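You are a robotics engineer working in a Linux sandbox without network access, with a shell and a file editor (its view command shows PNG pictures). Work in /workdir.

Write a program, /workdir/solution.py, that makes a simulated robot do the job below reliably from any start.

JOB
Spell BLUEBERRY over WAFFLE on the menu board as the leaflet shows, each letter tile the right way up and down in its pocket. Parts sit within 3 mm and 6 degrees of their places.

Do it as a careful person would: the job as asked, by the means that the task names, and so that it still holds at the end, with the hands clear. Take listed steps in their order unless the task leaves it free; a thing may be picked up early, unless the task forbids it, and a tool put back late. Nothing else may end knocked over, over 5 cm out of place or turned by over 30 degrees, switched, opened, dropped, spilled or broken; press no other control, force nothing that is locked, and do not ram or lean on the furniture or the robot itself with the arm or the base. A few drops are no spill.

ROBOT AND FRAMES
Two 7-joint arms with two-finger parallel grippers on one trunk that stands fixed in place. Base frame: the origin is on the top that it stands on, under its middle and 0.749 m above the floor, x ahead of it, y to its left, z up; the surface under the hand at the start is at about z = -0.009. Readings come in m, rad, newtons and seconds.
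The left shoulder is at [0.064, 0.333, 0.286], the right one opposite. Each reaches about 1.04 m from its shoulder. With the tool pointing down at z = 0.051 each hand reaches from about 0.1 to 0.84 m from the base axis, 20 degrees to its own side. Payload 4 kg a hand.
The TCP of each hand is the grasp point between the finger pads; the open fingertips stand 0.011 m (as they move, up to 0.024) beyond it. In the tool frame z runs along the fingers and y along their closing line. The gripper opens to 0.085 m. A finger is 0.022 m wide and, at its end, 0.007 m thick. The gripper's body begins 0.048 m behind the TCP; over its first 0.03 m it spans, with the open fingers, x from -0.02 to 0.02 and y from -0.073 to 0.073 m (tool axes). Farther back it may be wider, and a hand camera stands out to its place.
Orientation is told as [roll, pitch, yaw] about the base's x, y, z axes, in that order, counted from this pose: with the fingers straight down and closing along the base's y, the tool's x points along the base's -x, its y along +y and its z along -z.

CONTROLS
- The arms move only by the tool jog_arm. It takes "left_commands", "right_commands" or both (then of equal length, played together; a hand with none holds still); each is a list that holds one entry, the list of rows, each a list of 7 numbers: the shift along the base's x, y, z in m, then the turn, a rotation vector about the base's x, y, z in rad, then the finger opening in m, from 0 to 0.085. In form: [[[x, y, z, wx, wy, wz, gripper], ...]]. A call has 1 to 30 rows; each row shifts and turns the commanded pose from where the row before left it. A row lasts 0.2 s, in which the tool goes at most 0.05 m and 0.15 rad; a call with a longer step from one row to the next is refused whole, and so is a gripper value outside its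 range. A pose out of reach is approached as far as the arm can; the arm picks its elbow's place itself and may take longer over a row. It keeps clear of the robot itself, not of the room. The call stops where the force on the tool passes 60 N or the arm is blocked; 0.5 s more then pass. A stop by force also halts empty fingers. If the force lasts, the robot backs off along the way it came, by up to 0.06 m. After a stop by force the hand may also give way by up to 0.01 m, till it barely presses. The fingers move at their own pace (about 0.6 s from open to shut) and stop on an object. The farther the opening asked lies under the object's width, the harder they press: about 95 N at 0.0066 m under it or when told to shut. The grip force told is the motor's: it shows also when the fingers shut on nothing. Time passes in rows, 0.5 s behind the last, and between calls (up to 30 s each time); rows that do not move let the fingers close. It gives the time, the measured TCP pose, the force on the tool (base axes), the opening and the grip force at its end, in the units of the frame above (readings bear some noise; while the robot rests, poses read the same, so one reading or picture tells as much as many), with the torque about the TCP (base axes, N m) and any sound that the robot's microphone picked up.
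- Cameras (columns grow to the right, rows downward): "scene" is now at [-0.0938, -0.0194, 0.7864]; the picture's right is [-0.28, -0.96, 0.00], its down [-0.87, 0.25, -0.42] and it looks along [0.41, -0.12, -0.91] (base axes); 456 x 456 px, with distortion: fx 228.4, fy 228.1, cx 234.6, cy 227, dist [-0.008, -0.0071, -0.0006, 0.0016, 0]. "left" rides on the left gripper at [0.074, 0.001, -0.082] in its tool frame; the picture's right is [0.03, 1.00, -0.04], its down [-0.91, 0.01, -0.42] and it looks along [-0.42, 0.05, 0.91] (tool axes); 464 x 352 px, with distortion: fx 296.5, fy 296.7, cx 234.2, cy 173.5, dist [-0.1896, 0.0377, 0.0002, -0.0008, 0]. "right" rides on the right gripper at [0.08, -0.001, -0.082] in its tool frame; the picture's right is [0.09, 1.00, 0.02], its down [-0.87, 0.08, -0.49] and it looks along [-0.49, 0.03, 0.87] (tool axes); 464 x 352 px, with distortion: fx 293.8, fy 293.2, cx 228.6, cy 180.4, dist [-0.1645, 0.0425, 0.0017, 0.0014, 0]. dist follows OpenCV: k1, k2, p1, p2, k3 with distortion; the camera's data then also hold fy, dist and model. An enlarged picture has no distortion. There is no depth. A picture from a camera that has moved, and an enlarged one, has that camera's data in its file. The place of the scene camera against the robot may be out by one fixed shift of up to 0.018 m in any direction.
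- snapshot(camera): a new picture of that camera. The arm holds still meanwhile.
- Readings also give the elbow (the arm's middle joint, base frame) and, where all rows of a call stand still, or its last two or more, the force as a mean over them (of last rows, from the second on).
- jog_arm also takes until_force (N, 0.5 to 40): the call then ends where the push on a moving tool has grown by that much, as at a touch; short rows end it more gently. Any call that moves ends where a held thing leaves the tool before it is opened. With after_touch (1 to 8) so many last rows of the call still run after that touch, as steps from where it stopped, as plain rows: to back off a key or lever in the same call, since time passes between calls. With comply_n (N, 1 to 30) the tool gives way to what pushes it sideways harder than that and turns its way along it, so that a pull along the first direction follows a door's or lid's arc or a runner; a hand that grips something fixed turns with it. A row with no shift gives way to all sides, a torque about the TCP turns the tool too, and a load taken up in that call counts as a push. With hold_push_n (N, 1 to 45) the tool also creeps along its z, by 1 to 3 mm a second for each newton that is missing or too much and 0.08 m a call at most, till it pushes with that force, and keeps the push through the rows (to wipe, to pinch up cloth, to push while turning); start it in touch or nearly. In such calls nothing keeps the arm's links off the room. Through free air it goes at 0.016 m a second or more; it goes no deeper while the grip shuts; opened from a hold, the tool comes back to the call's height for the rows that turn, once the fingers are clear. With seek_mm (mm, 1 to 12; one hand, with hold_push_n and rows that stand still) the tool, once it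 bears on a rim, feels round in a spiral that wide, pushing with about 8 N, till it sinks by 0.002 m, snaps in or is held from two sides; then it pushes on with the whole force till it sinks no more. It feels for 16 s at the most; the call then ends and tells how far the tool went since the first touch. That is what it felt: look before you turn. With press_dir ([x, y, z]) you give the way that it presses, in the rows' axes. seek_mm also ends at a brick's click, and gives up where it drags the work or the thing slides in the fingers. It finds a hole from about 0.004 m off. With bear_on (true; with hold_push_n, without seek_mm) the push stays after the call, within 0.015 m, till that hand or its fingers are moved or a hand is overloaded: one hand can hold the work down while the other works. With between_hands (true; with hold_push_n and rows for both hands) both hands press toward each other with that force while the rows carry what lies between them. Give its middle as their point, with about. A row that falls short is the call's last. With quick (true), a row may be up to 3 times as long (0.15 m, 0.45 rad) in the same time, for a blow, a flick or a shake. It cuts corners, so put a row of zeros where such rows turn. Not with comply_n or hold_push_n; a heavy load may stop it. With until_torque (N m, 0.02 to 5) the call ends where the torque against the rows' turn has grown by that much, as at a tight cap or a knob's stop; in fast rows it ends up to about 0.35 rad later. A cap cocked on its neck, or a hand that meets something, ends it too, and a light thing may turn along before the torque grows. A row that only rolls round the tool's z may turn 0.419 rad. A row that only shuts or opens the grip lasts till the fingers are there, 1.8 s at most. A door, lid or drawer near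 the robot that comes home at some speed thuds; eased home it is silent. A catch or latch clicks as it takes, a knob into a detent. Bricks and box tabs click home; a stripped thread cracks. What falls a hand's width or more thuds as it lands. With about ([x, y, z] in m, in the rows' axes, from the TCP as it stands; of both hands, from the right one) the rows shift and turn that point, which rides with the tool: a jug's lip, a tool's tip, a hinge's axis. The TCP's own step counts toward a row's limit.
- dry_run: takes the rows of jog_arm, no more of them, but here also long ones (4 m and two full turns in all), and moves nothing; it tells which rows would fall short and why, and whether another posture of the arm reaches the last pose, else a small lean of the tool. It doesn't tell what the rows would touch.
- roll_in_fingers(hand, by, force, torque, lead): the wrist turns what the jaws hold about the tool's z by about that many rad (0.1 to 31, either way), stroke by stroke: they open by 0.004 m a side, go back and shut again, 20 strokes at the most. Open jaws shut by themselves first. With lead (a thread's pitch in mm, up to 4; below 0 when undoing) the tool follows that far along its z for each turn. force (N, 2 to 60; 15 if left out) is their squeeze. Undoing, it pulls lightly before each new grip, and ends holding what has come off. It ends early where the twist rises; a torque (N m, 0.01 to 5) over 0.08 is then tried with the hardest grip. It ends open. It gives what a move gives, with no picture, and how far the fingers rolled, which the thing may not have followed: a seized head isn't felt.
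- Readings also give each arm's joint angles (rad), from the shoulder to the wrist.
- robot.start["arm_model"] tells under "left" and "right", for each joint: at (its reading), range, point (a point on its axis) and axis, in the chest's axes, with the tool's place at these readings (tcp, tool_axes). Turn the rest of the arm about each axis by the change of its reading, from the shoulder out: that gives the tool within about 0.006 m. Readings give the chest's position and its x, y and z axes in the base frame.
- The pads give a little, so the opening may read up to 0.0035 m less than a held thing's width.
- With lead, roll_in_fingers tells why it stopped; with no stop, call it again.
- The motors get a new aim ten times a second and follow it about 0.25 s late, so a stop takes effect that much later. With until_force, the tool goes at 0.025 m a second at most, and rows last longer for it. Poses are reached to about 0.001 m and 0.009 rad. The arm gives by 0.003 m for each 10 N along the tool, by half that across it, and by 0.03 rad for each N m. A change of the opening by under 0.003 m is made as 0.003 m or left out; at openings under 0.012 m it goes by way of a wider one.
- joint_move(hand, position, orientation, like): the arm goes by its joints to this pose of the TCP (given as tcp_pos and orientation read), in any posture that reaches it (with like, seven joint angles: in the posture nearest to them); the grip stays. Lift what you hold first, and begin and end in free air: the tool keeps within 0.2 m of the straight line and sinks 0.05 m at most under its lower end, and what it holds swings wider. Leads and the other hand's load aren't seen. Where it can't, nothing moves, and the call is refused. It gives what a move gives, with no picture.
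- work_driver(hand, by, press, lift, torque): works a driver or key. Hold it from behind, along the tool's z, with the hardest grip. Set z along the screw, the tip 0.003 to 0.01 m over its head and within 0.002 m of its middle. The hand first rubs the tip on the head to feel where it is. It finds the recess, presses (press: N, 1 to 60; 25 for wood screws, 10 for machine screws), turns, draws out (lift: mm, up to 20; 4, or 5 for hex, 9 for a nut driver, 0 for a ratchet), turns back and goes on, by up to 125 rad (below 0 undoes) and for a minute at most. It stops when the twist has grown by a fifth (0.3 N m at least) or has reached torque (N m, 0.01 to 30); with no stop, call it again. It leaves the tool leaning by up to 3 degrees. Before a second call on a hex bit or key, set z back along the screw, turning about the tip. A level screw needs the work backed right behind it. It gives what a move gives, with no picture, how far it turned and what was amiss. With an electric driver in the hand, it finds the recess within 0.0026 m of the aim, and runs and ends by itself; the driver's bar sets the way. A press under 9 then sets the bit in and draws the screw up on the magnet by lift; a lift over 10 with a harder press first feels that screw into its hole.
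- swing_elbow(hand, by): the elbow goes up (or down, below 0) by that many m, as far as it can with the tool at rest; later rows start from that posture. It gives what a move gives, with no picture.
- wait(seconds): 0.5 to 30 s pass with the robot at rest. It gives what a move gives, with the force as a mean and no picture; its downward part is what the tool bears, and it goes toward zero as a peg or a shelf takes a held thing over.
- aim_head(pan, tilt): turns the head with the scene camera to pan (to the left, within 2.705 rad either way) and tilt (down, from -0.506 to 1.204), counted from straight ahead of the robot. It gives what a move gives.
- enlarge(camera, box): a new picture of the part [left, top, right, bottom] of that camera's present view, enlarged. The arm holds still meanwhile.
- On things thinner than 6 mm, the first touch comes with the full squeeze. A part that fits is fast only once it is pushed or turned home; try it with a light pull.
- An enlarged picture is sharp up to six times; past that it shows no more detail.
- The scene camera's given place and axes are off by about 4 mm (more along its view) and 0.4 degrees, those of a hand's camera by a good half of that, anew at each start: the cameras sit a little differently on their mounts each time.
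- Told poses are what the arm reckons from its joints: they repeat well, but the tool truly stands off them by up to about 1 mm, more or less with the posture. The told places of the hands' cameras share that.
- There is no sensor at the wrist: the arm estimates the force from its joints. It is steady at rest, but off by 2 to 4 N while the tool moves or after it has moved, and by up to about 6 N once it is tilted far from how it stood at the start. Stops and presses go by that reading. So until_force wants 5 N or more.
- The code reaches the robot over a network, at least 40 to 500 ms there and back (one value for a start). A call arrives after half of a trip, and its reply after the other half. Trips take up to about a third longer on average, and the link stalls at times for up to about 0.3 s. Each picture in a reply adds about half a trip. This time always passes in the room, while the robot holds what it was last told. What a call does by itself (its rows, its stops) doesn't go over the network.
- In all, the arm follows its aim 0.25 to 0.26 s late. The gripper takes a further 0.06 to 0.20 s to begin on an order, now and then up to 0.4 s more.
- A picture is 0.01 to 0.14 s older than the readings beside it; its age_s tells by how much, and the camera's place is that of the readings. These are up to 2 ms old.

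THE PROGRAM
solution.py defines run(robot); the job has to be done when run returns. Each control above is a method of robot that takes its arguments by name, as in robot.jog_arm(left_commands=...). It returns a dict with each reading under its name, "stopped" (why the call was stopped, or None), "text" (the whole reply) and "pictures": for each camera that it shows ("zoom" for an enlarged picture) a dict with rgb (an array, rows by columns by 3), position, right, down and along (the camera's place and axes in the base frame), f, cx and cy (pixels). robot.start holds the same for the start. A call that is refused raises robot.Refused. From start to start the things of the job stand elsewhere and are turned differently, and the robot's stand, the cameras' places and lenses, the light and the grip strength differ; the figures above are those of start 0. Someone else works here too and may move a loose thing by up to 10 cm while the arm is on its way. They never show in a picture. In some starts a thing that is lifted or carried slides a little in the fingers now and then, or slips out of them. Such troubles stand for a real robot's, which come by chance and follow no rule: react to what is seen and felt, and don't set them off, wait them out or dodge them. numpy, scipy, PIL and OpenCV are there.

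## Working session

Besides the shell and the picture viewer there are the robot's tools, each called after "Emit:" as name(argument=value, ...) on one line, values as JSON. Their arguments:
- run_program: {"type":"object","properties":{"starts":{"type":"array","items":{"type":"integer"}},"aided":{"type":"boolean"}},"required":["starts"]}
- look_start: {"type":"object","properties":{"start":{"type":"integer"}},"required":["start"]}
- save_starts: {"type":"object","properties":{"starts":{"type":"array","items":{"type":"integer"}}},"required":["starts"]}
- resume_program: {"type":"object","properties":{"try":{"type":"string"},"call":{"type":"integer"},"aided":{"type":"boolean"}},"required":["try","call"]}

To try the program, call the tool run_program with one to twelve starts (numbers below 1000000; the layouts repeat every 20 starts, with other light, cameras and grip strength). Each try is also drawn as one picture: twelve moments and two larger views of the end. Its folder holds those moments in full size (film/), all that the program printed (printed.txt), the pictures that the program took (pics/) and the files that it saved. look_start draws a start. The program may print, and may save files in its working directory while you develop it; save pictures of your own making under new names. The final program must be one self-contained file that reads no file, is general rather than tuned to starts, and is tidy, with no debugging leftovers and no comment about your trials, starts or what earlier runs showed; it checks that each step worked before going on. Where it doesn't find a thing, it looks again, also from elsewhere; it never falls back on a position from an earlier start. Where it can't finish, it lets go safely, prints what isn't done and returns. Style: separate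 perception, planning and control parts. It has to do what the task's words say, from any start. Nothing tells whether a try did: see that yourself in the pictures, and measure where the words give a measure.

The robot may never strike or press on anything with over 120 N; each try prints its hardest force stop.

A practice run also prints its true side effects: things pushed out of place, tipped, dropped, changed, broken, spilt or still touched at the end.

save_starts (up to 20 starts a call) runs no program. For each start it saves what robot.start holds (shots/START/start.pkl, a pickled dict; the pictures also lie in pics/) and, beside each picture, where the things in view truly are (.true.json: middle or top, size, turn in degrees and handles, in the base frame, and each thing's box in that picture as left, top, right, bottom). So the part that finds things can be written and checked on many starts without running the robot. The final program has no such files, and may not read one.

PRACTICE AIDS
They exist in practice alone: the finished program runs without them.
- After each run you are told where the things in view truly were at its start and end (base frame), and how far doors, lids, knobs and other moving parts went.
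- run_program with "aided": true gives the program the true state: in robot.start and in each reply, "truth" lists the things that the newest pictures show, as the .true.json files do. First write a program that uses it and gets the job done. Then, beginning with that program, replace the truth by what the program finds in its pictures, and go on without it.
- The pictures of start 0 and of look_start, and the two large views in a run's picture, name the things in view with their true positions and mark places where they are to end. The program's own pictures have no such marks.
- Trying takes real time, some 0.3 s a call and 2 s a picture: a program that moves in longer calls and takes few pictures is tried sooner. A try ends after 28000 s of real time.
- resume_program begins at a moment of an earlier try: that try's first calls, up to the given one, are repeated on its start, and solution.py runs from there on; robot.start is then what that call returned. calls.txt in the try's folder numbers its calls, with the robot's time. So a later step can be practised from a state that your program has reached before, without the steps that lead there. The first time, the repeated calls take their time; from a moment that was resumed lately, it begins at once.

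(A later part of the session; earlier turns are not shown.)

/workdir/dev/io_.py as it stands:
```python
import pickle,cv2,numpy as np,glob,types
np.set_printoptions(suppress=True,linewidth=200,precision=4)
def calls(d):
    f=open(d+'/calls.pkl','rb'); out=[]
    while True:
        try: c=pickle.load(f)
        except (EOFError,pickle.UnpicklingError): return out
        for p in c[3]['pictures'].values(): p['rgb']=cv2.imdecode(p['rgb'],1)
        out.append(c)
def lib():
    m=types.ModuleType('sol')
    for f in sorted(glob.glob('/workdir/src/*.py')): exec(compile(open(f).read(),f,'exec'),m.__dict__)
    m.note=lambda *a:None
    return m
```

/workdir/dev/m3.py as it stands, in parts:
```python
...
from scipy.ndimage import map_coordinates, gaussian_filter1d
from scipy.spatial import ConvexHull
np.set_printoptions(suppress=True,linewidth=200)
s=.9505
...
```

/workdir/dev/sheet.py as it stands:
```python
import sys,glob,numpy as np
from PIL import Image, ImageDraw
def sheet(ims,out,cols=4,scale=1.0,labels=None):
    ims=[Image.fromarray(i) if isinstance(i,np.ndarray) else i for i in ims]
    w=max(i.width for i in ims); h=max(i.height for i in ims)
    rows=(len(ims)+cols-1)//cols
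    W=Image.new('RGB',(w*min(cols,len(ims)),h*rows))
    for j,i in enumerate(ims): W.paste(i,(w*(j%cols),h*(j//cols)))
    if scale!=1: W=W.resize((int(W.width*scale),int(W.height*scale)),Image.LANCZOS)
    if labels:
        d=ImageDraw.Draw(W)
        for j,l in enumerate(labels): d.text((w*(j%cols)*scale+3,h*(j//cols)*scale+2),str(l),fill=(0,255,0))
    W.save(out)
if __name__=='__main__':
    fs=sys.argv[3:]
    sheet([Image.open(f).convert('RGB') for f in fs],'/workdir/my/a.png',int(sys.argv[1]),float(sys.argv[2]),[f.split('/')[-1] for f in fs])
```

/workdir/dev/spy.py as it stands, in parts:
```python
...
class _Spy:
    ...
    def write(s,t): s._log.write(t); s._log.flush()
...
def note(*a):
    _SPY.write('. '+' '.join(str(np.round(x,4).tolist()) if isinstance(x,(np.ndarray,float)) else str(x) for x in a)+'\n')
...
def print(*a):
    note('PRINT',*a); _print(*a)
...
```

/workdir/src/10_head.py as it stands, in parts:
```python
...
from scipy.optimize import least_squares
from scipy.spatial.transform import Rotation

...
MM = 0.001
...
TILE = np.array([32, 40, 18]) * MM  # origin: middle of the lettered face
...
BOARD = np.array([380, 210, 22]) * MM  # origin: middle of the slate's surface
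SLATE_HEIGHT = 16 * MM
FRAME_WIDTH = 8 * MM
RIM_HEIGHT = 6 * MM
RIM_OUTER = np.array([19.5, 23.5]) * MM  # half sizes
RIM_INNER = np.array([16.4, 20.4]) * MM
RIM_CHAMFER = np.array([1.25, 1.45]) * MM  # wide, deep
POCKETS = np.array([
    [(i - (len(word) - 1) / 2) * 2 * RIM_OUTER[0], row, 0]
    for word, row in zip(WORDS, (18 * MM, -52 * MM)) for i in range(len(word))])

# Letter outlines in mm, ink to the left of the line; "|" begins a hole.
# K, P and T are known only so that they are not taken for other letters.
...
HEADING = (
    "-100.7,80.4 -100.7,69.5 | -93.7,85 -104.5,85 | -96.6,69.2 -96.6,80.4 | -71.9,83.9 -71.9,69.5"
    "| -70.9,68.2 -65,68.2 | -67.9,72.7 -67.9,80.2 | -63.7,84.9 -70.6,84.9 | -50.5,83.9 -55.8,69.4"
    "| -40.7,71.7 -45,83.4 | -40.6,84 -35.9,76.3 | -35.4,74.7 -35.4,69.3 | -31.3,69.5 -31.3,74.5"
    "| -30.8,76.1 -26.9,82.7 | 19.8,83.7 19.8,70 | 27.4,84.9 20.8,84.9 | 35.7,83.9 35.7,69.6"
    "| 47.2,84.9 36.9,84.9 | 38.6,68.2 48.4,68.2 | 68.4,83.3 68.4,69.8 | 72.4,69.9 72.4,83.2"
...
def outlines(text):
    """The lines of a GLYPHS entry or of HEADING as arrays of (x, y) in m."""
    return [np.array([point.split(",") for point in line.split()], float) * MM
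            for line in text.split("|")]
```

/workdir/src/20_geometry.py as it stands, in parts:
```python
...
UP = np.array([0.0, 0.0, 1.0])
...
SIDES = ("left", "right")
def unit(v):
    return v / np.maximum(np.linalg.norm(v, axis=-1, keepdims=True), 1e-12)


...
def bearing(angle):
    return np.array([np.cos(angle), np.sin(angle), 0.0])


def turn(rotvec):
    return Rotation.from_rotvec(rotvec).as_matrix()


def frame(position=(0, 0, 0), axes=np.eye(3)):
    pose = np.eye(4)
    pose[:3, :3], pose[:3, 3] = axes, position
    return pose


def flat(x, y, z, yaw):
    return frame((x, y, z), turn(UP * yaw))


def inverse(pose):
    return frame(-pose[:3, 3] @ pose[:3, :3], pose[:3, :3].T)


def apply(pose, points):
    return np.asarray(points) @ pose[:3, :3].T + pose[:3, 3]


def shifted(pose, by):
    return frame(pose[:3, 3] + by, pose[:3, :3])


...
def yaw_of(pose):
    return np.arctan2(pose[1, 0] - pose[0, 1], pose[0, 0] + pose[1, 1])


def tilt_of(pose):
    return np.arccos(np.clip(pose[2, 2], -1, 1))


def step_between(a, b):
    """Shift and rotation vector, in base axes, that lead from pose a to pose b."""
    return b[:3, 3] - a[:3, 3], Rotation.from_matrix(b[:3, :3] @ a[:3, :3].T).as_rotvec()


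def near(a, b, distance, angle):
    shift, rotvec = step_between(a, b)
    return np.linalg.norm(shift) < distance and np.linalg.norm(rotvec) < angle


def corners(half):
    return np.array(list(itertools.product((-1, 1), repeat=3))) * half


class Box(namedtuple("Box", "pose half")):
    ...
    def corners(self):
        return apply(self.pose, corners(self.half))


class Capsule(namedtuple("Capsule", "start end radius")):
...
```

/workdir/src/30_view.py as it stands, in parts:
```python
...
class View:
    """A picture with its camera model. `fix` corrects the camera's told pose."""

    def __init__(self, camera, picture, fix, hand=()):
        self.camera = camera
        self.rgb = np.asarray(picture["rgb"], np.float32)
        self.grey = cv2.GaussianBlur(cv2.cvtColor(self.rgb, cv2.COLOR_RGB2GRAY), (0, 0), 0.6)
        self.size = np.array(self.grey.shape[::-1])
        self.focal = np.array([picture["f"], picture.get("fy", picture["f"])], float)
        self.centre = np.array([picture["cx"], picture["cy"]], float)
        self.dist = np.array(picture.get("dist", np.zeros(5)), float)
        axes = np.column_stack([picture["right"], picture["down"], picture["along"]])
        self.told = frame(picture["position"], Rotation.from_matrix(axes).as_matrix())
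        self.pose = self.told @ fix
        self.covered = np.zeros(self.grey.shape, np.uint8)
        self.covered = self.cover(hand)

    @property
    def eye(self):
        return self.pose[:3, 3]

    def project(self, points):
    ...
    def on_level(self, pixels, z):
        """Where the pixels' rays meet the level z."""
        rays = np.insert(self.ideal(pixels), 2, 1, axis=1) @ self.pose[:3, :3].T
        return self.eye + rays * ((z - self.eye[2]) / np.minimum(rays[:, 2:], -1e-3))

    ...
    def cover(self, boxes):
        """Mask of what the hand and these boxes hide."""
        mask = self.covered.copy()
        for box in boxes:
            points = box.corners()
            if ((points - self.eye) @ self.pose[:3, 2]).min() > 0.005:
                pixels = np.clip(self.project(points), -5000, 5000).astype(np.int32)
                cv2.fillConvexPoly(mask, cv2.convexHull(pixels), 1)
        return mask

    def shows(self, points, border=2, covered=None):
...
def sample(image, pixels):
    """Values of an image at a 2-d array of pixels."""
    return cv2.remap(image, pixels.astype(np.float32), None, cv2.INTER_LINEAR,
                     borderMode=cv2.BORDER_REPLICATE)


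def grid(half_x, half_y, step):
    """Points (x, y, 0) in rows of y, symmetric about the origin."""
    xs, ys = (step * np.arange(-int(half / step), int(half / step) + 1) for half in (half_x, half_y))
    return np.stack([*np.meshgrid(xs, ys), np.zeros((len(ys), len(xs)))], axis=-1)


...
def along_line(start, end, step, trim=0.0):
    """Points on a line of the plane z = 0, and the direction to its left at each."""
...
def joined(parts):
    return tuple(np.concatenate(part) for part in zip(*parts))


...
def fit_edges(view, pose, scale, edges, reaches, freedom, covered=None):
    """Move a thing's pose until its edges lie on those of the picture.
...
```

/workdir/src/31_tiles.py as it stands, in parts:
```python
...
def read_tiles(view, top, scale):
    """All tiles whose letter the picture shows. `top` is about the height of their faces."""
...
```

View /workdir/my/a.png

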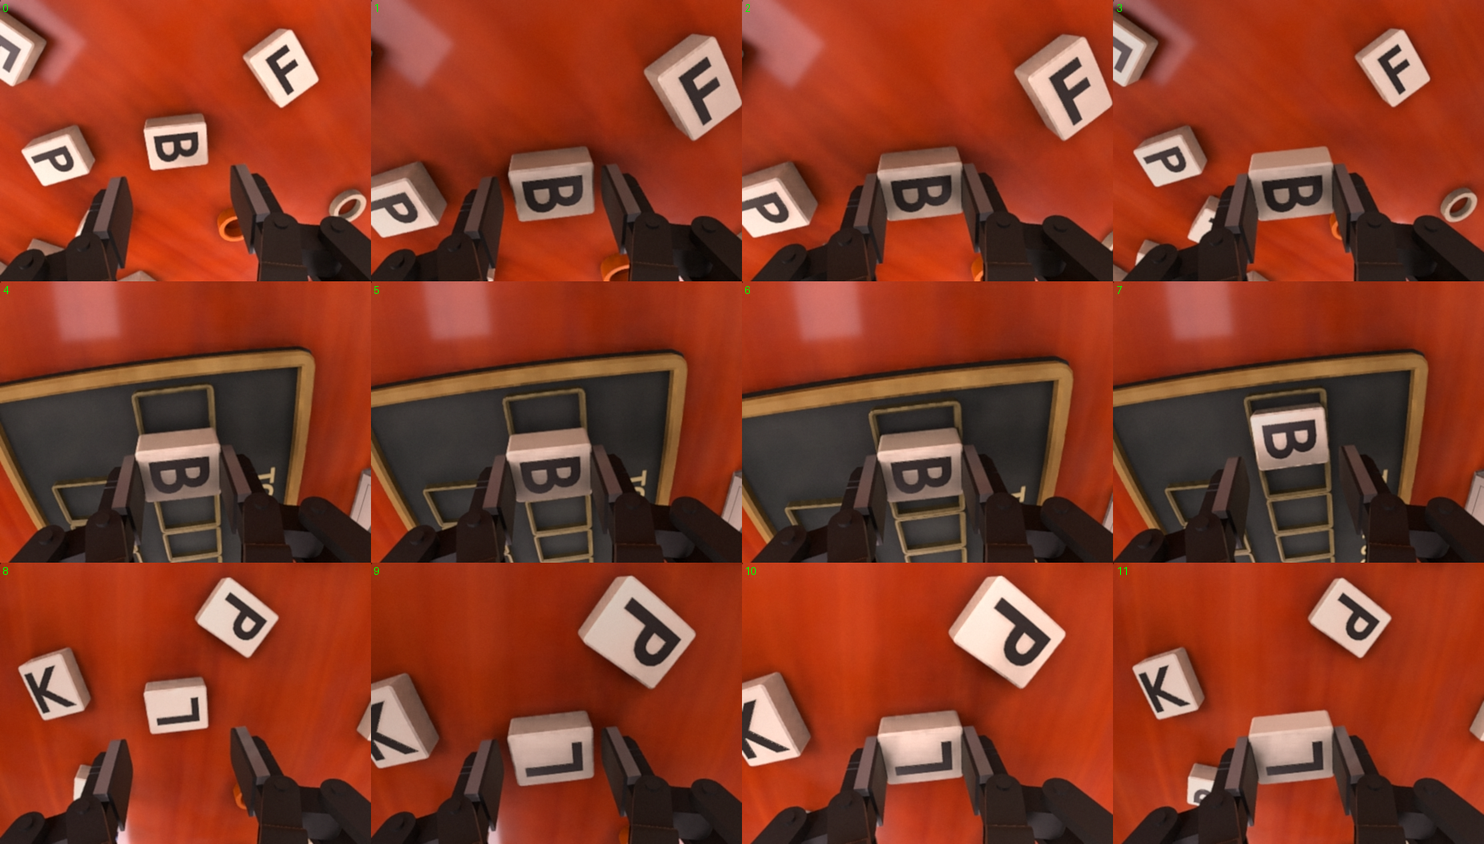

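View /workdir/my/b.png

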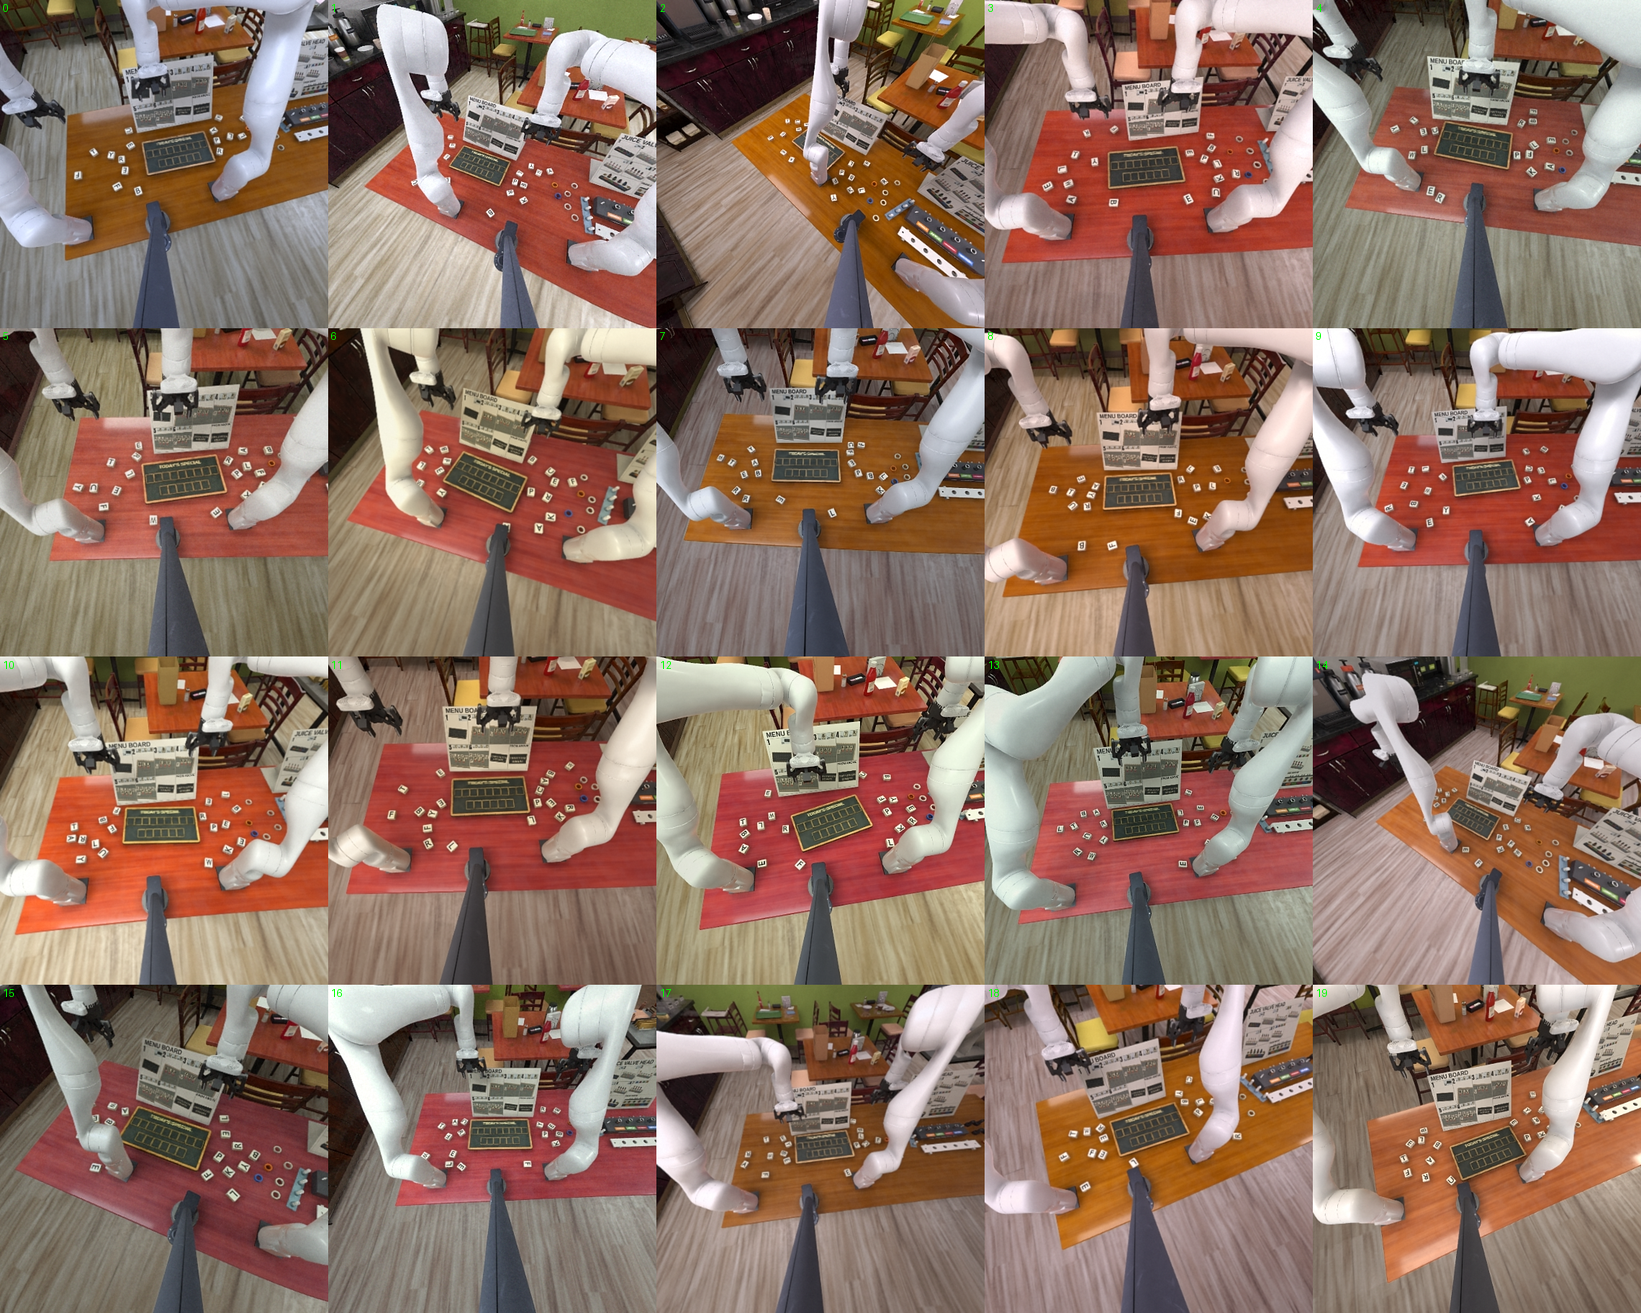

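```bash
cd /workdir && cat > src/32_board.py <<'E'
# =============================================================================
# Perception: board
# =============================================================================

PLAN_STEP = 3 * MM
PLAN_GRID = grid(0.5, 1.05, PLAN_STEP) + [0.3, 0, 0]  # the table top within the arms' reach
BOARD_FREEDOM = (0.02, 0.02, 0.05, 0.02, 0.02, 0.1)


def board_edges(eye):
    """The heading's edges, and those edges of the rims that hide the slate from `eye`."""
    parts = [along_line(end, start, 1.5 * MM, 0.5 * MM) for start, end in outlines(HEADING)]
    for pocket, axis, sign in itertools.product(POCKETS, (0, 1), (-1, 1)):
        out = sign * np.eye(3)[axis]
        line = pocket + np.outer(np.linspace(-0.8, 0.8, 14) * RIM_INNER[1 - axis], np.cross(UP, out))
        beyond = (eye - pocket) @ out
        shared = np.linalg.norm(POCKETS - pocket - 2 * RIM_OUTER[axis] * out, axis=1).min() < MM
        if beyond < RIM_OUTER[axis] and not shared:
            parts.append((line + RIM_OUTER[axis] * out + RIM_HEIGHT * UP, np.tile(out, (14, 1))))
        if beyond > RIM_INNER[axis]:
            edge = RIM_INNER[axis] * out + RIM_HEIGHT * UP
            slanted = (beyond - RIM_INNER[axis]) / eye[2] > RIM_CHAMFER[0] / RIM_CHAMFER[1]
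            edge += RIM_CHAMFER[0] * out if slanted else -RIM_CHAMFER[1] * UP
            parts.append((line + edge, np.tile(-out, (14, 1))))
    return joined(parts)


def fit_board(view, pose, scale, reaches, covered=None):
    edges = board_edges(apply(inverse(pose), view.eye) / scale)
    return fit_edges(view, pose, scale, edges, np.array(reaches) * MM, BOARD_FREEDOM, covered)


def board_pattern(brightness):
    """What marks the board in a plan: the dark slate, and thin bright lines."""
    smooth = cv2.GaussianBlur(brightness, (0, 0), 3)
    lines = cv2.GaussianBlur(brightness, (0, 0), 1) - smooth
    return np.dstack([np.tanh(3 * (0.6 - smooth)) * 0.4, np.tanh(8 * lines / (smooth + 0.1))])


@lru_cache(None)
def board_template(yaw, scale):
    points = apply(flat(0, 0, 0, -yaw), grid(0.25, 0.25, PLAN_STEP / 3))[..., :2] / scale

    def inside(middle, half):
        return (np.abs(points[..., 0] - middle[0]) < half[0]) & (np.abs(points[..., 1] - middle[1]) < half[1])

    slate = inside((0, 0), BOARD[:2] / 2 - FRAME_WIDTH)
    for pocket in POCKETS:
        slate &= inside(pocket, RIM_INNER) | ~inside(pocket, RIM_OUTER)
    brightness = cv2.resize(1 - 0.7 * slate.astype(np.float32), None, fx=1 / 3, fy=1 / 3,
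                            interpolation=cv2.INTER_AREA)
    return board_pattern(brightness) * inside((0, 0), BOARD[:2] / 2)[1::3, 1::3, None]


def board_guesses(view, level):
    """The likeliest poses of the board on about this level, best first."""
    points = PLAN_GRID + UP * level
    shown = view.shows(points)
    if shown.sum() < 1000:
        return []
    red = sample(view.rgb[..., 0], view.project(points))
    plan = board_pattern(red / np.median(red[shown])) * shown[..., None]
    x, y, width, height = cv2.boundingRect(shown.astype(np.uint8))
    plan, points = (a[y:y + height, x:x + width] for a in (plan, points))
    margin = len(board_template(0, 1)) // 2
    plan = np.pad(plan, ((margin, margin), (margin, margin), (0, 0)))
    guesses = []
    for yaw, scale in itertools.product(np.radians(np.arange(-180, 180, 3)), (0.96, 1.04)):
        scores = cv2.matchTemplate(plan, board_template(yaw, scale), cv2.TM_CCORR)
        place = points.reshape(-1, 3)[scores.argmax()]
        guesses.append((scores.max() / scale, flat(*place, yaw), scale))
    return [guess[1:] for guess in sorted(guesses, key=lambda guess: -guess[0])[:4]]


def find_board(view, level, scale):
    """The board's fit in a picture that shows a good part of it, else None."""
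    fits = []
    for pose, seeming in board_guesses(view, level):
        pose = shifted(pose, (pose[:3, 3] - view.eye) * (scale / seeming - 1))
        for slip in (-2, 0, 2):
            start = pose @ frame((slip * RIM_OUTER[0] * scale, 0, 0))
            fits.append(fit_board(view, start, scale, (8, 6, 4, 2.5, 1.5, 1)))
    best = max(fits, key=lambda fit: fit.met.sum(), default=None)
    return best
E
cat > dev/t2.py <<'E'
from io_ import *
import sys,time,json
from sheet import sheet
S=lib(); globals().update({k:v for k,v in S.__dict__.items() if not k.startswith('__')})
ims=[];L=[]
for d in sys.argv[1:]:
    C=calls(d)
    b=[t for c in C for t in c[3].get('truth',[]) if t['name']=='menu board'][0]; s=b['size'][0]/.38; lv=b['foot_top_z'][0]+.016*s
    for n,name,k,r in C[1:]:
        for p in r['pictures'].values():
            v=View(k['camera'],p,np.eye(4))
            if v.shows(apply(flat(*b['centre'],np.radians(b['yaw'])),POCKETS*s)).sum()<2 and n>20: continue
            t0=time.time(); f=find_board(v,0.011,s); dt=time.time()-t0
            if f is None: continue
            print(d[-3:],n,k['camera'],'%.1fs'%dt,((f.pose[:3,3]-[*b['centre'][:2],lv])*1e3).round(1),round(np.degrees(yaw_of(f.pose))-b['yaw'],1),round(np.degrees(tilt_of(f.pose)),1),f.met.sum(),len(f.met),round(f.met.mean(),2))
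            if d==sys.argv[1]:
              im=p['rgb'].copy()
              for u,m in zip(v.project(apply(f.pose,f.points*s)),f.met): cv2.circle(im,tuple(int(round(x)) for x in u),0,(0,255,0) if m else (255,0,255),-1)
              ims.append(im);L.append(n)
sheet(ims[:8],'/workdir/my/a.png',4,.9,L[:8])
E
cd dev && python3 t2.py ../runs/008_start2 ../runs/008_start19
```

```text
rt2 6 scene 7.1s [   1.5 -805.3  117.3] 2.9 7.9 231 835 0.28
rt2 7 scene 1.8s [ 3.   0.4 -0.1] 0.0 0.8 273 835 0.33
rt2 8 scene 1.9s [ 4.5  2.3 -2.6] 0.2 1.0 288 827 0.35
rt2 9 scene 1.0s [348.3 -25.3  19.2] 189.3 5.9 112 414 0.27
rt2 10 scene 1.7s [-207.3 -642.9   61.3] 179.5 3.5 63 582 0.11
rt2 11 scene 1.5s [-42.  -78.  212.3] 17.0 3.5 39 185 0.21
rt2 12 scene 1.9s [ 3.8  1.4 -2. ] 0.0 1.1 162 174 0.93
rt2 13 scene 1.6s [ 93.  -13.9  27.8] -1.2 2.6 136 542 0.25
rt2 15 left 1.9s [ 0.3 -0.6 -0.1] -0.2 0.4 673 835 0.81
rt2 17 left 1.7s [ 1.  -1.3  0.2] -0.2 0.5 695 835 0.83
rt2 19 left 1.3s [-379.6  401.5  -12.5] 48.8 3.3 47 551 0.09
rt2 21 left 1.5s [-0.6 -1.3  1.5] -0.2 0.6 366 459 0.8
rt2 23 left 1.7s [ 1.9 -1.5 -0.6] -0.1 0.5 451 729 0.62
rt2 25 left 1.5s [1.9 1.1 0.3] -0.3 0.9 163 202 0.81
rt2 27 left 1.1s [-16.6 103.2   7.2] -91.2 9.3 103 267 0.39
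rt2 31 left 1.1s [-11.9 105.2  -7. ] 3.6 1.2 43 343 0.13
rt2 33 left 1.1s [  6.4 111.7  11.9] -90.2 0.1 71 194 0.37
rt2 37 left 1.0s [-11.9 107.7   4.7] -85.5 4.9 83 316 0.26
rt2 46 right 1.8s [-0.8 -0.5 -1.3] 0.2 0.2 339 824 0.41
rt2 52 right 1.8s [  4.9 -39.5  -1.4] 0.2 0.3 377 683 0.55
t19 6 scene 3.0s [ 1.2 -1.   2. ] 0.8 0.8 662 835 0.79
t19 7 scene 1.5s [-0.4 -2.1  0.8] 0.8 0.5 809 835 0.97
t19 8 scene 2.0s [ 0.2 -2.   0.5] 0.8 0.5 787 824 0.96
t19 9 scene 1.0s [267.5 -77.2 114.2] -13.3 7.6 98 505 0.19
t19 10 scene 1.7s [-19.  -16.7  50. ] 1.8 1.0 34 96 0.35
t19 11 scene 1.3s [-3.8 34.7 -1. ] 1.1 1.1 126 209 0.6
t19 12 scene 1.8s [-0.7 -1.9  1.6] 0.9 0.3 294 300 0.98
t19 13 scene 1.3s [191.3 102.3 -24. ] 87.1 9.1 84 411 0.2
t19 15 left 2.3s [-0.8  2.6 -0.7] 0.1 0.7 484 516 0.94
t19 17 left 1.9s [-1.2  2.7 -1.6] 0.2 0.6 378 393 0.96
t19 19 left 1.5s [ 1.7 -2.5 -0.3] 0.2 1.0 191 218 0.88
t19 23 left 1.5s [-2.3  1.   0.6] 0.3 0.1 258 303 0.85
t19 25 left 1.5s [-2.3 -2.   2.3] 0.2 0.2 534 643 0.83
t19 29 left 0.9s [ -8.1 197.1   3.5] 187.2 2.7 22 317 0.07
t19 33 left 0.9s [ 46.5 110.9   8.9] -90.0 0.5 79 320 0.25
t19 37 left 1.0s [ 26.4 104.8   2.6] -88.2 2.9 73 248 0.29
t19 41 right 2.2s [ 2.2  2.5 -5.4] 0.1 0.1 490 835 0.59
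t19 43 right 2.0s [  6.7 -36.   -4.9] 0.1 0.4 348 828 0.42
t19 47 right 1.4s [ 4.2 -0.8 -6.6] -0.1 0.8 216 253 0.85
```

View /workdir/my/a.png

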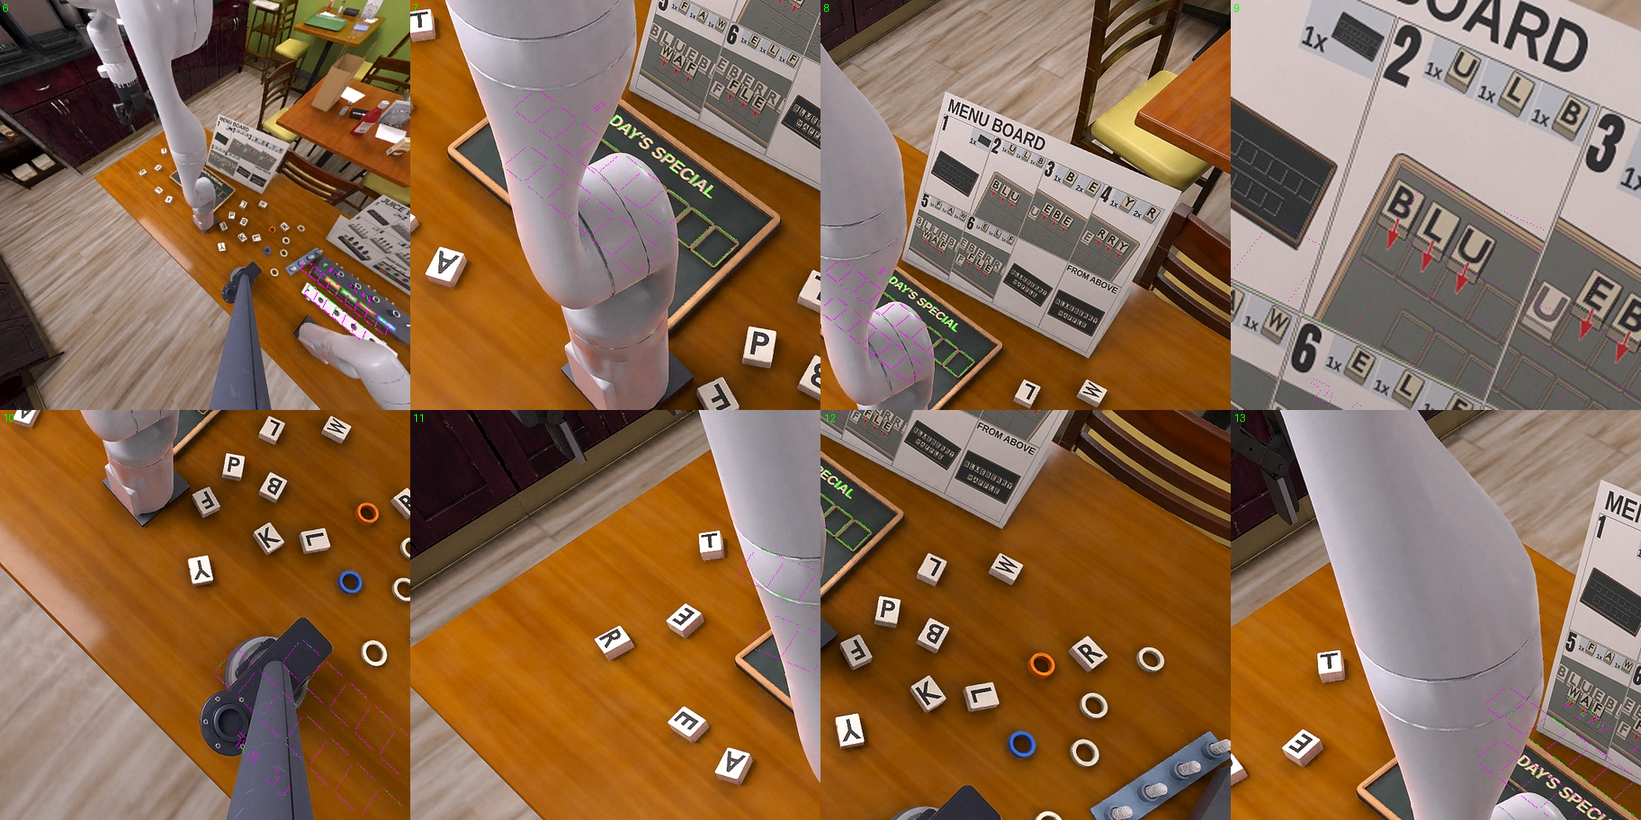

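```bash
cd /workdir && cat > src/25_robot.py <<'E'
# =============================================================================
# Geometry: the robot's own shape
# =============================================================================
# Balls are rows of x, y, z and radius.

FULL_OPENING = 0.085
PAD = np.array([22, 7.5, 37]) * MM
HEAD_POST = (Capsule(np.array([0, 0, 0.0]), np.array([0, 0, 0.10]), 0.065),
             Capsule(np.array([0, 0, 0.10]), np.array([-0.16, 0, 0.83]), 0.04))


def fingertip(opening):
    """How far the fingers stand beyond the TCP."""
    return np.interp(opening, (0.01, 0.03, 0.04, 0.05, 0.07, 0.085),
                     (0.0243, 0.0239, 0.0229, 0.0212, 0.0165, 0.011))


def hand_balls(opening):
    """The fingers and their links, in the tool frame."""
    tip, inner, thick = fingertip(opening), opening / 2, PAD[1] / 2
    balls = [(x, inner + y, tip, 0) for x in np.linspace(-0.5, 0.5, 7) * PAD[0] for y in (0, PAD[1])]
    balls += [(x, inner + thick, tip - z, thick) for z in np.linspace(thick, PAD[2], 7)
              for x in np.linspace(-1, 1, 4) * (PAD[0] / 2 - thick)]
    balls += [(0, inner + 0.008, tip - 0.042, 0.013), (0, inner + 0.015, tip - 0.055, 0.016),
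              (0, inner / 2 + 0.032, -0.06, 0.02), (0, 0.052, -0.085, 0.02)]
    return np.r_[balls, np.array(balls) * [1, -1, 1, 1]]


def wrist_balls(camera):
    """The gripper's body, the wrist and the camera at this place, in the tool frame."""
    return np.array([(0, 0, z, 0.041) for z in (-0.09, -0.11, -0.13)]
                    + [(0, 0, z, 0.052) for z in np.linspace(-0.16, -0.31, 6)]
                    + [(0.05, y, -0.158, 0.027) for y in (-0.03, 0, 0.03)]
                    + [(*camera, 0.02), (0.06, 0, -0.115, 0.025)])


def placed(pose, balls):
    return np.c_[apply(pose, balls[:, :3]), balls[:, 3]]


Posture = namedtuple("Posture", "angles tool joints jacobian")


class Chain:
    """The joints of one arm."""

    def __init__(self, model, chest):
        self.zero = np.array(model["at"])
        self.limits = np.array(model["range"])
        self.points = apply(chest, model["point"])
        self.axes = unit(np.array(model["axis"]) @ chest[:3, :3].T)
        tool_axes = Rotation.from_matrix(np.array(model["tool_axes"]).T).as_matrix()
        self.tool = chest @ frame(model["tcp"], tool_axes)
        self.foot = self.points[0] * [1, 1, 0]
        self.hand_length = np.linalg.norm(self.tool[:3, 3] - self.points[5])
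        self.column = Capsule(self.foot, self.points[1] * UP + self.foot, 0.05)

    def posture(self, angles):
        pose, joints, axes = np.eye(4), [], []
        turns = turn(self.axes * (angles - self.zero)[:, None])
        for point, axis, axis_turn in zip(self.points, self.axes, turns):
            joints.append(apply(pose, point))
            axes.append(pose[:3, :3] @ axis)
            pose = pose @ frame(point - axis_turn @ point, axis_turn)
        tool, joints, axes = pose @ self.tool, np.array(joints), np.array(axes)
        return Posture(angles, tool, joints, np.c_[np.cross(axes, tool[:3, 3] - joints), axes].T)

    def reach(self, posture, tool, steps=2):
        """The posture that gives this tool pose with the least motion, as the robot picks it."""
        for _ in range(steps):
            jacobian, error = posture.jacobian, np.concatenate(step_between(posture.tool, tool))
            change = jacobian.T @ np.linalg.solve(jacobian @ jacobian.T + 1e-5 * np.eye(6), error)
            posture = self.posture(posture.angles + np.clip(change, -0.5, 0.5))
        return posture

    def slack(self, angles):
        """How far the joints are from their nearest limit."""
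        return min((angles - self.limits[:, 0]).min(), (self.limits[:, 1] - angles).min())

    def link_balls(self, posture):
        knees = np.r_[[self.foot], posture.joints[[1, 3, 5]]]
        points = np.concatenate([np.linspace(a, b, 14) for a, b in zip(knees, knees[1:])])
        return np.c_[points, np.full(len(points), 0.06)]


E
python3 - <<'E'
import re
s=open('/workdir/src/30_view.py').read()
s=s.replace('''    """A picture with its camera model. `fix` corrects the camera's told pose."""

    def __init__(self, camera, picture, fix, hand=()):''','''    """A picture with its camera model.

    `fix` corrects the camera's told pose; `robot_balls` are the robot's parts that may be in view.
    """

    def __init__(self, camera, picture, fix, robot_balls):''')
s=s.replace('''        self.covered = self.cover(hand)
''','''        local = apply(inverse(self.pose), robot_balls[:, :3])
        distances = np.linalg.norm(local, axis=1)
        for k in np.nonzero(local[:, 2] > 0.58 * distances)[0]:
            radius = self.focal[0] * robot_balls[k, 3] / local[k, 2] + 3
            cv2.circle(self.covered, self.project(robot_balls[k, :3]).astype(int), int(radius), 1, -1)
''')
s=s.replace("what the hand and these boxes hide","what the robot and these boxes hide")
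open('/workdir/src/30_view.py','w').write(s)
E
cat >> dev/io_.py <<'E'
def views(S,d):
    """(call number, View) for all pictures of a run, with the robot masked"""
    C=calls(d); st=C[0][3]; ch={h:S.Chain(st['arm_model'][h],S.frame(st['chest position'],np.array(st['chest axes']).T)) for h in S.SIDES}; last=st; out=[]
    for n,name,k,r in C:
        if 'left_tcp_pos' in r: last=r
        for c,p in r['pictures'].items():
            c=k.get('camera',c); B=[]
            for h in S.SIDES:
                T=S.frame(last[h+'_tcp_pos'],S.Rotation.from_euler('xyz',last[h+'_orientation']).as_matrix()@S.TOOL_DOWN)
                B+=[S.placed(T,S.hand_balls(last[h+'_grip_width'])),ch[h].link_balls(ch[h].posture(np.array(last[h+'_joint angles'])))]
                if h!=c: B.append(S.placed(T,S.wrist_balls([.077,0,-.082])))
            v=S.View(c,p,np.eye(4),np.concatenate(B)); v.n=n; v.r=last; out.append(v)
    return C,out
E
cat > /tmp/v.py <<'E'
import sys; sys.path.insert(0,'/workdir/dev')
from io_ import *
from sheet import sheet
S=lib()
C,V=views(S,'/workdir/runs/008_start19')
def ov(v):
    im=v.rgb.astype(np.uint8).copy(); cv2.drawContours(im,cv2.findContours(v.covered,cv2.RETR_LIST,cv2.CHAIN_APPROX_NONE)[0],-1,(0,255,0),1)
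    for c in S.HEAD_POST:
        for t in np.linspace(0,1,4):
            P=c.start+(c.end-c.start)*t+np.array([S.bearing(a) for a in np.linspace(0,6.28,30)])*c.radius
            for u in v.project(P[v.shows(P)]): cv2.circle(im,u.astype(int),1,(255,255,0),-1)
    return im
sel=[v for v in V if v.camera!='scene' and v.shows(np.array([[0,0,.05]])).all()]
print([v.n for v in sel])
sel=[V[0],V[3]]+sel[:5]+[V[18]]
sheet([ov(v) for v in sel],'/workdir/my/a.png',4,1,[v.n for v in sel])
E
python3 /tmp/v.py
```

```text
[15, 17]
```

View /workdir/my/a.png

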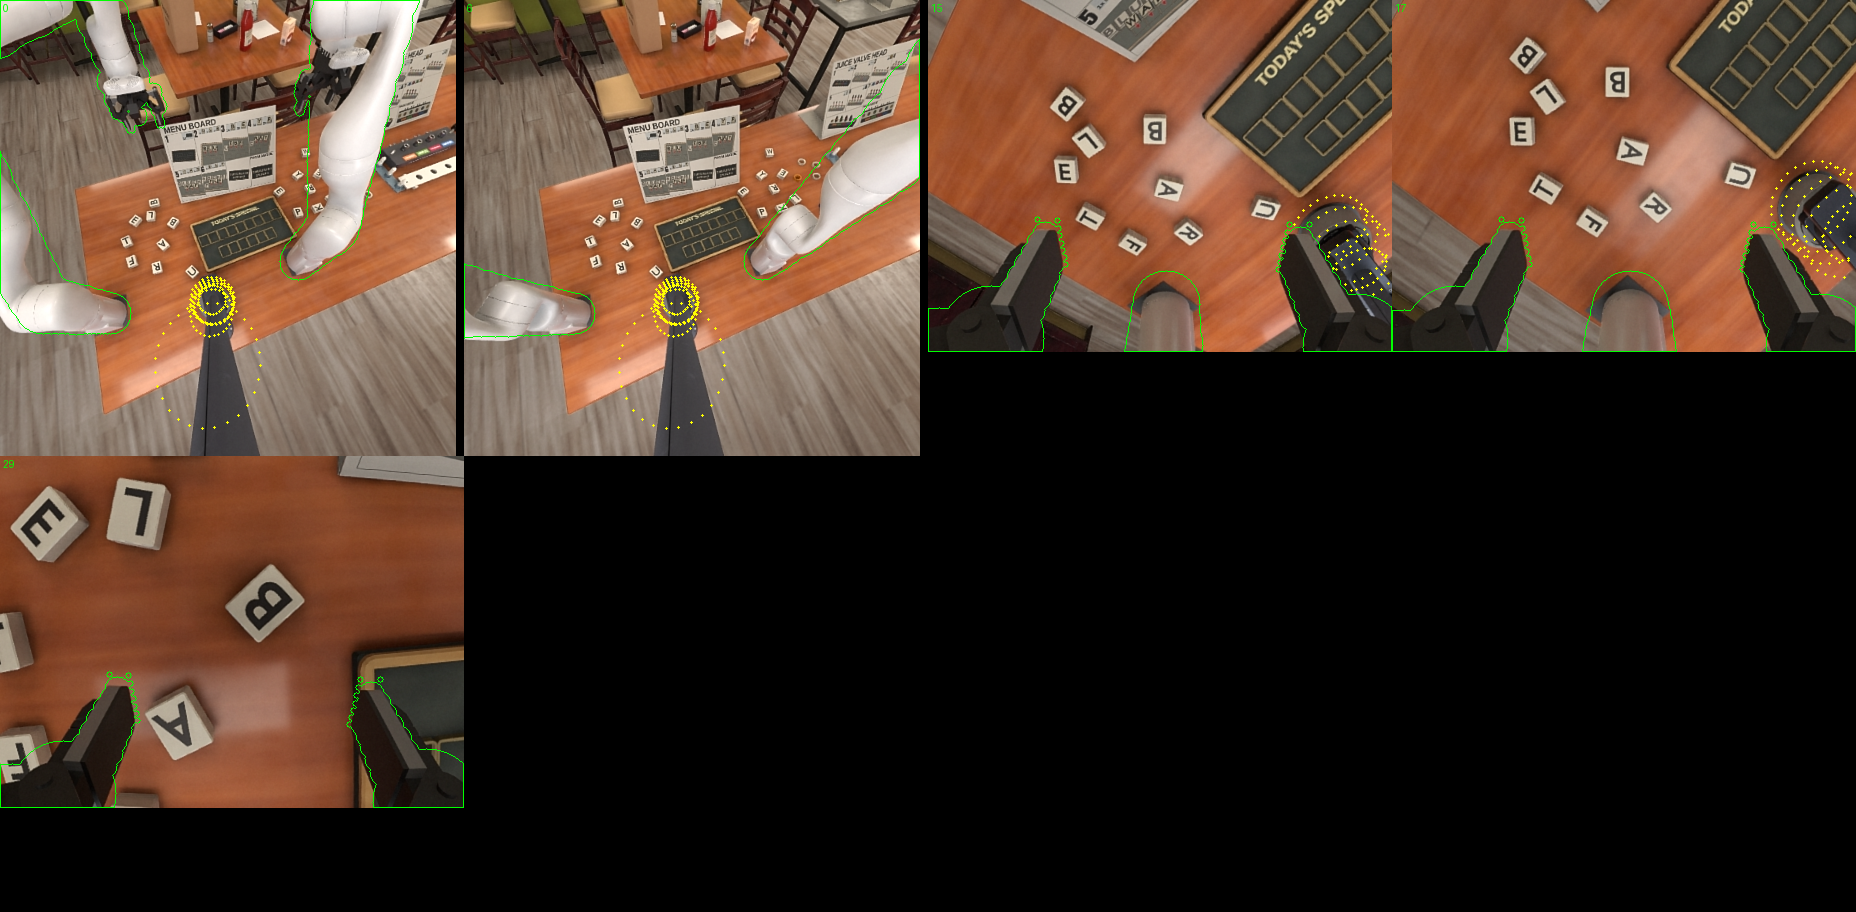

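```bash
cd /workdir && python3 - <<'E'
s=open('src/25_robot.py').read()
s=s.replace('''    balls += [(0, inner + 0.008, tip - 0.042, 0.013), (0, inner + 0.015, tip - 0.055, 0.016),
''','''    balls += [(0, inner + 0.007, tip - 0.018, 0.007), (0, inner + 0.01, tip - 0.029, 0.01),
              (0, inner + 0.011, tip - 0.042, 0.014), (0, inner + 0.016, tip - 0.055, 0.017),
''')
open('src/25_robot.py','w').write(s)
s=open('src/20_geometry.py').read()
s=s.rstrip('\n')+'''


class Convex(namedtuple("Convex", "planes side")):
    """The inside (side 1) or the outside (side -1) of a hull's planes."""

    def distance(self, points):
        return self.side * (points @ self.planes[:, :3].T + self.planes[:, 3]).max(axis=-1)


'''
open('src/20_geometry.py','w').write(s)
s=open('src/10_head.py').read()
s=s.replace("from scipy.spatial.transform","from scipy.spatial import ConvexHull\nfrom scipy.spatial.transform")
s=s.replace('''# Letter outlines in mm''','''# The leaflet stands like a tent. Its corners in widths, from the middle of its front foot.
LEAFLET = np.array([(x, y, z) for x in (-0.5, 0.5) for y, z in ((0, 0), (0.235, 0.65), (0.47, 0))])

# Letter outlines in mm''')
open('src/10_head.py','w').write(s)
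s=open('src/32_board.py').read()
s=s.replace('''    best = max(fits, key=lambda fit: fit.met.sum(), default=None)
    return best
''','''    return max(filter(is_certain, fits), key=lambda fit: fit.met.sum(), default=None)


def is_certain(fit):
    """The pockets repeat, so a fit is certain only where it meets the heading too."""
    heading = fit.met[fit.points[:, 2] == 0]
    return heading.sum() > 60 and heading.mean() > 0.65 and fit.met.mean() > 0.45


def find_leaflet(view, board, table, scale):
    """The leaflet's corners, from its foot: a long line from coloured table to grey paper."""
    greyness = (view.rgb.min(axis=2) + 5) / (view.rgb.max(axis=2) + 5)
    best = (0, None, None, None)
    for yaw in yaw_of(board) + np.radians(np.arange(-35, 35.1, 0.5)):
        middle = apply(board, (0, BOARD[1] / 2 * scale + 0.07, 0))
        points = apply(flat(*middle[:2], table, yaw), grid(0.4, 0.09, 2 * MM))
        on_board = (np.abs(apply(inverse(board), points)) < BOARD * scale / 2)[..., :2].all(axis=-1)
        shown = view.shows(points)
        plan = sample(greyness, view.project(points))
        rise = np.clip(plan[4:] - plan[:-4], 0, 0.6) * (shown & ~on_board)[2:-2]
        row = rise.sum(axis=1).argmax()
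        if rise[row].sum() > best[0]:
            best = (rise[row].sum(), rise[row], shown[row + 2], points[row + 2])
    total, rise, shown, line = best
    if total < 15:
        return None
    gain = np.cumsum(np.where(shown, rise - 0.35 * np.percentile(rise, 75), 1e-3))
    last = np.argmax(gain - np.minimum.accumulate(gain))
    first = np.argmin(gain[:last + 1])
    foot = line[last] - line[first]
    width = np.linalg.norm(foot) + 4 * MM
    if not 0.3 < width < 0.55:
        return None
    return apply(flat(*(line[first] + line[last]) / 2, np.arctan2(foot[1], foot[0])), LEAFLET * width)


''').replace("# Perception: board\n","# Perception: board and leaflet\n")
open('src/32_board.py','w').write(s)
E
cat > src/33_calibrate.py <<'E'
# =============================================================================
# Perception: calibration
# =============================================================================

class Thing:
    """A tile (with its letter) or the board (without)."""

    def __init__(self, pose, letter=None):
        self.pose, self.letter = pose, letter


Sighting = namedtuple("Sighting", "thing camera told points ideal noise")


def sighting(view, thing, pose, points, scale):
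    """Where a view shows these points of a thing that lies flat on the table."""
    local = apply(inverse(view.pose) @ pose, points * scale)
    noise = np.hypot(0.4 / view.focal[0], 0.5 * MM / local[:, 2:])
    return Sighting(thing, view.camera, view.told, points, local[:, :2] / local[:, 2:], noise)


def calibrate(sightings, table, scale):
    """Camera fixes, table height, scale and poses of things that agree best with all sightings."""
    cameras = ("scene",) + SIDES
    things = list(dict.fromkeys(s.thing for s in sightings))
    counts = [len(s.points) for s in sightings]
    which = np.repeat([things.index(s.thing) for s in sightings], counts)
    camera = np.repeat([cameras.index(s.camera) for s in sightings], counts)
    told = np.repeat([s.told for s in sightings], counts, axis=0)
    points, ideal, noise = joined((s.points, s.ideal, s.noise) for s in sightings)
    heights = np.array([TILE[2] if thing.letter else SLATE_HEIGHT for thing in things])
    expected = np.r_[np.zeros(18), table, scale]
    leeway = np.r_[np.repeat([0.02, 0.015, 0.006, 0.01, 0.006, 0.01], 3), 0.03, 0.1]

    def unpack(x):
        fixes = np.array([frame(fix[:3], turn(fix[3:])) for fix in x[:18].reshape(3, 6)])
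        places = x[20:].reshape(-1, 3)
        poses = np.tile(np.eye(4), (len(things), 1, 1))
        poses[:, :3, :3] = turn(places[:, 2:] * UP)
        poses[:, :3, 3] = np.c_[places[:, :2], x[18] + heights * x[19]]
        return fixes, poses

    def misses(x):
        fixes, poses = unpack(x)
        eyes = told @ fixes[camera]
        seen = np.einsum("nij,nj->ni", poses[which, :3, :3], points * x[19]) + poses[which, :3, 3]
        local = np.einsum("ni,nij->nj", seen - eyes[:, :3, 3], eyes[:, :3, :3])
        return np.r_[((local[:, :2] / local[:, 2:] - ideal) / noise).ravel(),
                     (x[:20] - expected) / leeway]

    x = np.concatenate([expected] + [(*thing.pose[:2, 3], yaw_of(thing.pose)) for thing in things])
    for loss in ("soft_l1", "cauchy"):
        x = least_squares(misses, x, loss=loss, f_scale=2, x_scale="jac", max_nfev=30).x
    fixes, poses = unpack(x)
    note("calibrated", len(sightings), np.std(misses(x)), x[:20])
    return dict(zip(cameras, fixes)), x[18], x[19], dict(zip(things, poses))


E
cat > dev/t3.py <<'E'
from io_ import *
import sys,time,json
from sheet import sheet
S=lib(); S.note=print; globals().update({k:v for k,v in S.__dict__.items() if not k.startswith('__')})
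ims=[];L=[]
for d in sys.argv[1:]:
    C,V=views(S,d); T={}
    for c in C:
        for t in c[3].get('truth',[]):
            if 'centre' in t: T[(t['name'],tuple(t['centre']))]=t
    b=[t for t in T.values() if t['name']=='menu board'][0]; print(b,[t for t in T.values() if 'leaf' in t['name']])
    s=b['size'][0]/.38*1.01; table=-.005; things=[]; SS=[]; board=None
    for v in V[3:]:
        if v.n in(6,9): continue
        if board is None:
            f=find_board(v,table+.016*s,s); print('board',v.n,f and (f.met.sum(),f.met.mean()))
            if f: board=Thing(flat(*f.pose[:2,3],table+.016*s,yaw_of(f.pose)))
        else:
            f=fit_board(v,board.pose,s,(8,6,4,2.5,1.5,1)); 
            if f.met.sum()>60: print(v.n,f.met.sum(),f.met.mean().round(2),end='; ')
        if f and f.met.sum()>150 and f.met.mean()>.75: SS.append(sighting(v,board,f.pose,f.points[f.met][::25],s))
        if v.n==8:
            l=find_leaflet(v,board.pose,table,s); print('leaflet',l[[0,2,3,5]].mean(0),np.linalg.norm(l[0]-l[3]),np.degrees(np.arctan2(*(l[3]-l[0])[1::-1])))
            im=v.rgb.astype(np.uint8).copy()
            for u in v.project(l): cv2.circle(im,u.round().astype(int),2,(0,255,0),-1)
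            ims.append(im)
        for r in read_tiles(v,table+.018*s,s):
            if abs(r.pose[2,3]-table-.018*s)>.005+.04*np.linalg.norm(r.pose[:3,3]-v.eye) or r.match<.9: continue
            p=flat(*v.on_level(v.project(r.pose[:3,3]),table+.018*s)[0],yaw_of(r.pose))
            t=[t for t in things if t.letter==r.letter and near(t.pose,p,.03,.2)]
            if not t: t=[Thing(p,r.letter)]; things+=t
            SS.append(sighting(v,t[0],r.pose,corners([.004,.004,0])[[0,7]],s))
    t0=time.time(); fx,tb,sc,P=calibrate(SS,table,s); print(time.time()-t0,tb,sc,P[board][:3,3],np.degrees(yaw_of(P[board])))
    tiles=np.array([t['centre'] for t in T.values() if 'tile' in t['name']])
    E=np.array([min((P[t][:2,3]-c[:2] for c in tiles),key=np.linalg.norm) for t in things])*1e3; print(len(things),E.T.round(1))
    pickle.dump((fx,tb,sc,P[board],[(t.letter,P[t]) for t in things]),open(d+'/cal.pkl','wb'))
sheet(ims,'/workdir/my/a.png',4,.9)
E
cd dev && python3 t3.py ../runs/008_start2 ../runs/008_start19 ../runs/008_start15
```

```text
{'name': 'menu board', 'centre': [0.204, 0.531, 0.001], 'size': [0.367, 0.203, 0.021], 'yaw': -84.0, 'tilt': 0, 'foot_top_z': [-0.01, 0.012]} []
board 7 (np.int64(156), np.float64(0.9397590361445783))
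8 153 0.94; Traceback (most recent call last):
  File "/workdir/dev/t3.py", line 23, in <module>
    l=find_leaflet(v,board.pose,table,s); print('leaflet',l[[0,2,3,5]].mean(0),np.linalg.norm(l[0]-l[3]),np.degrees(np.arctan2(*(l[3]-l[0])[1::-1])))
                                                          ~^^^^^^^^^^^
TypeError: 'NoneType' object is not subscriptable
```

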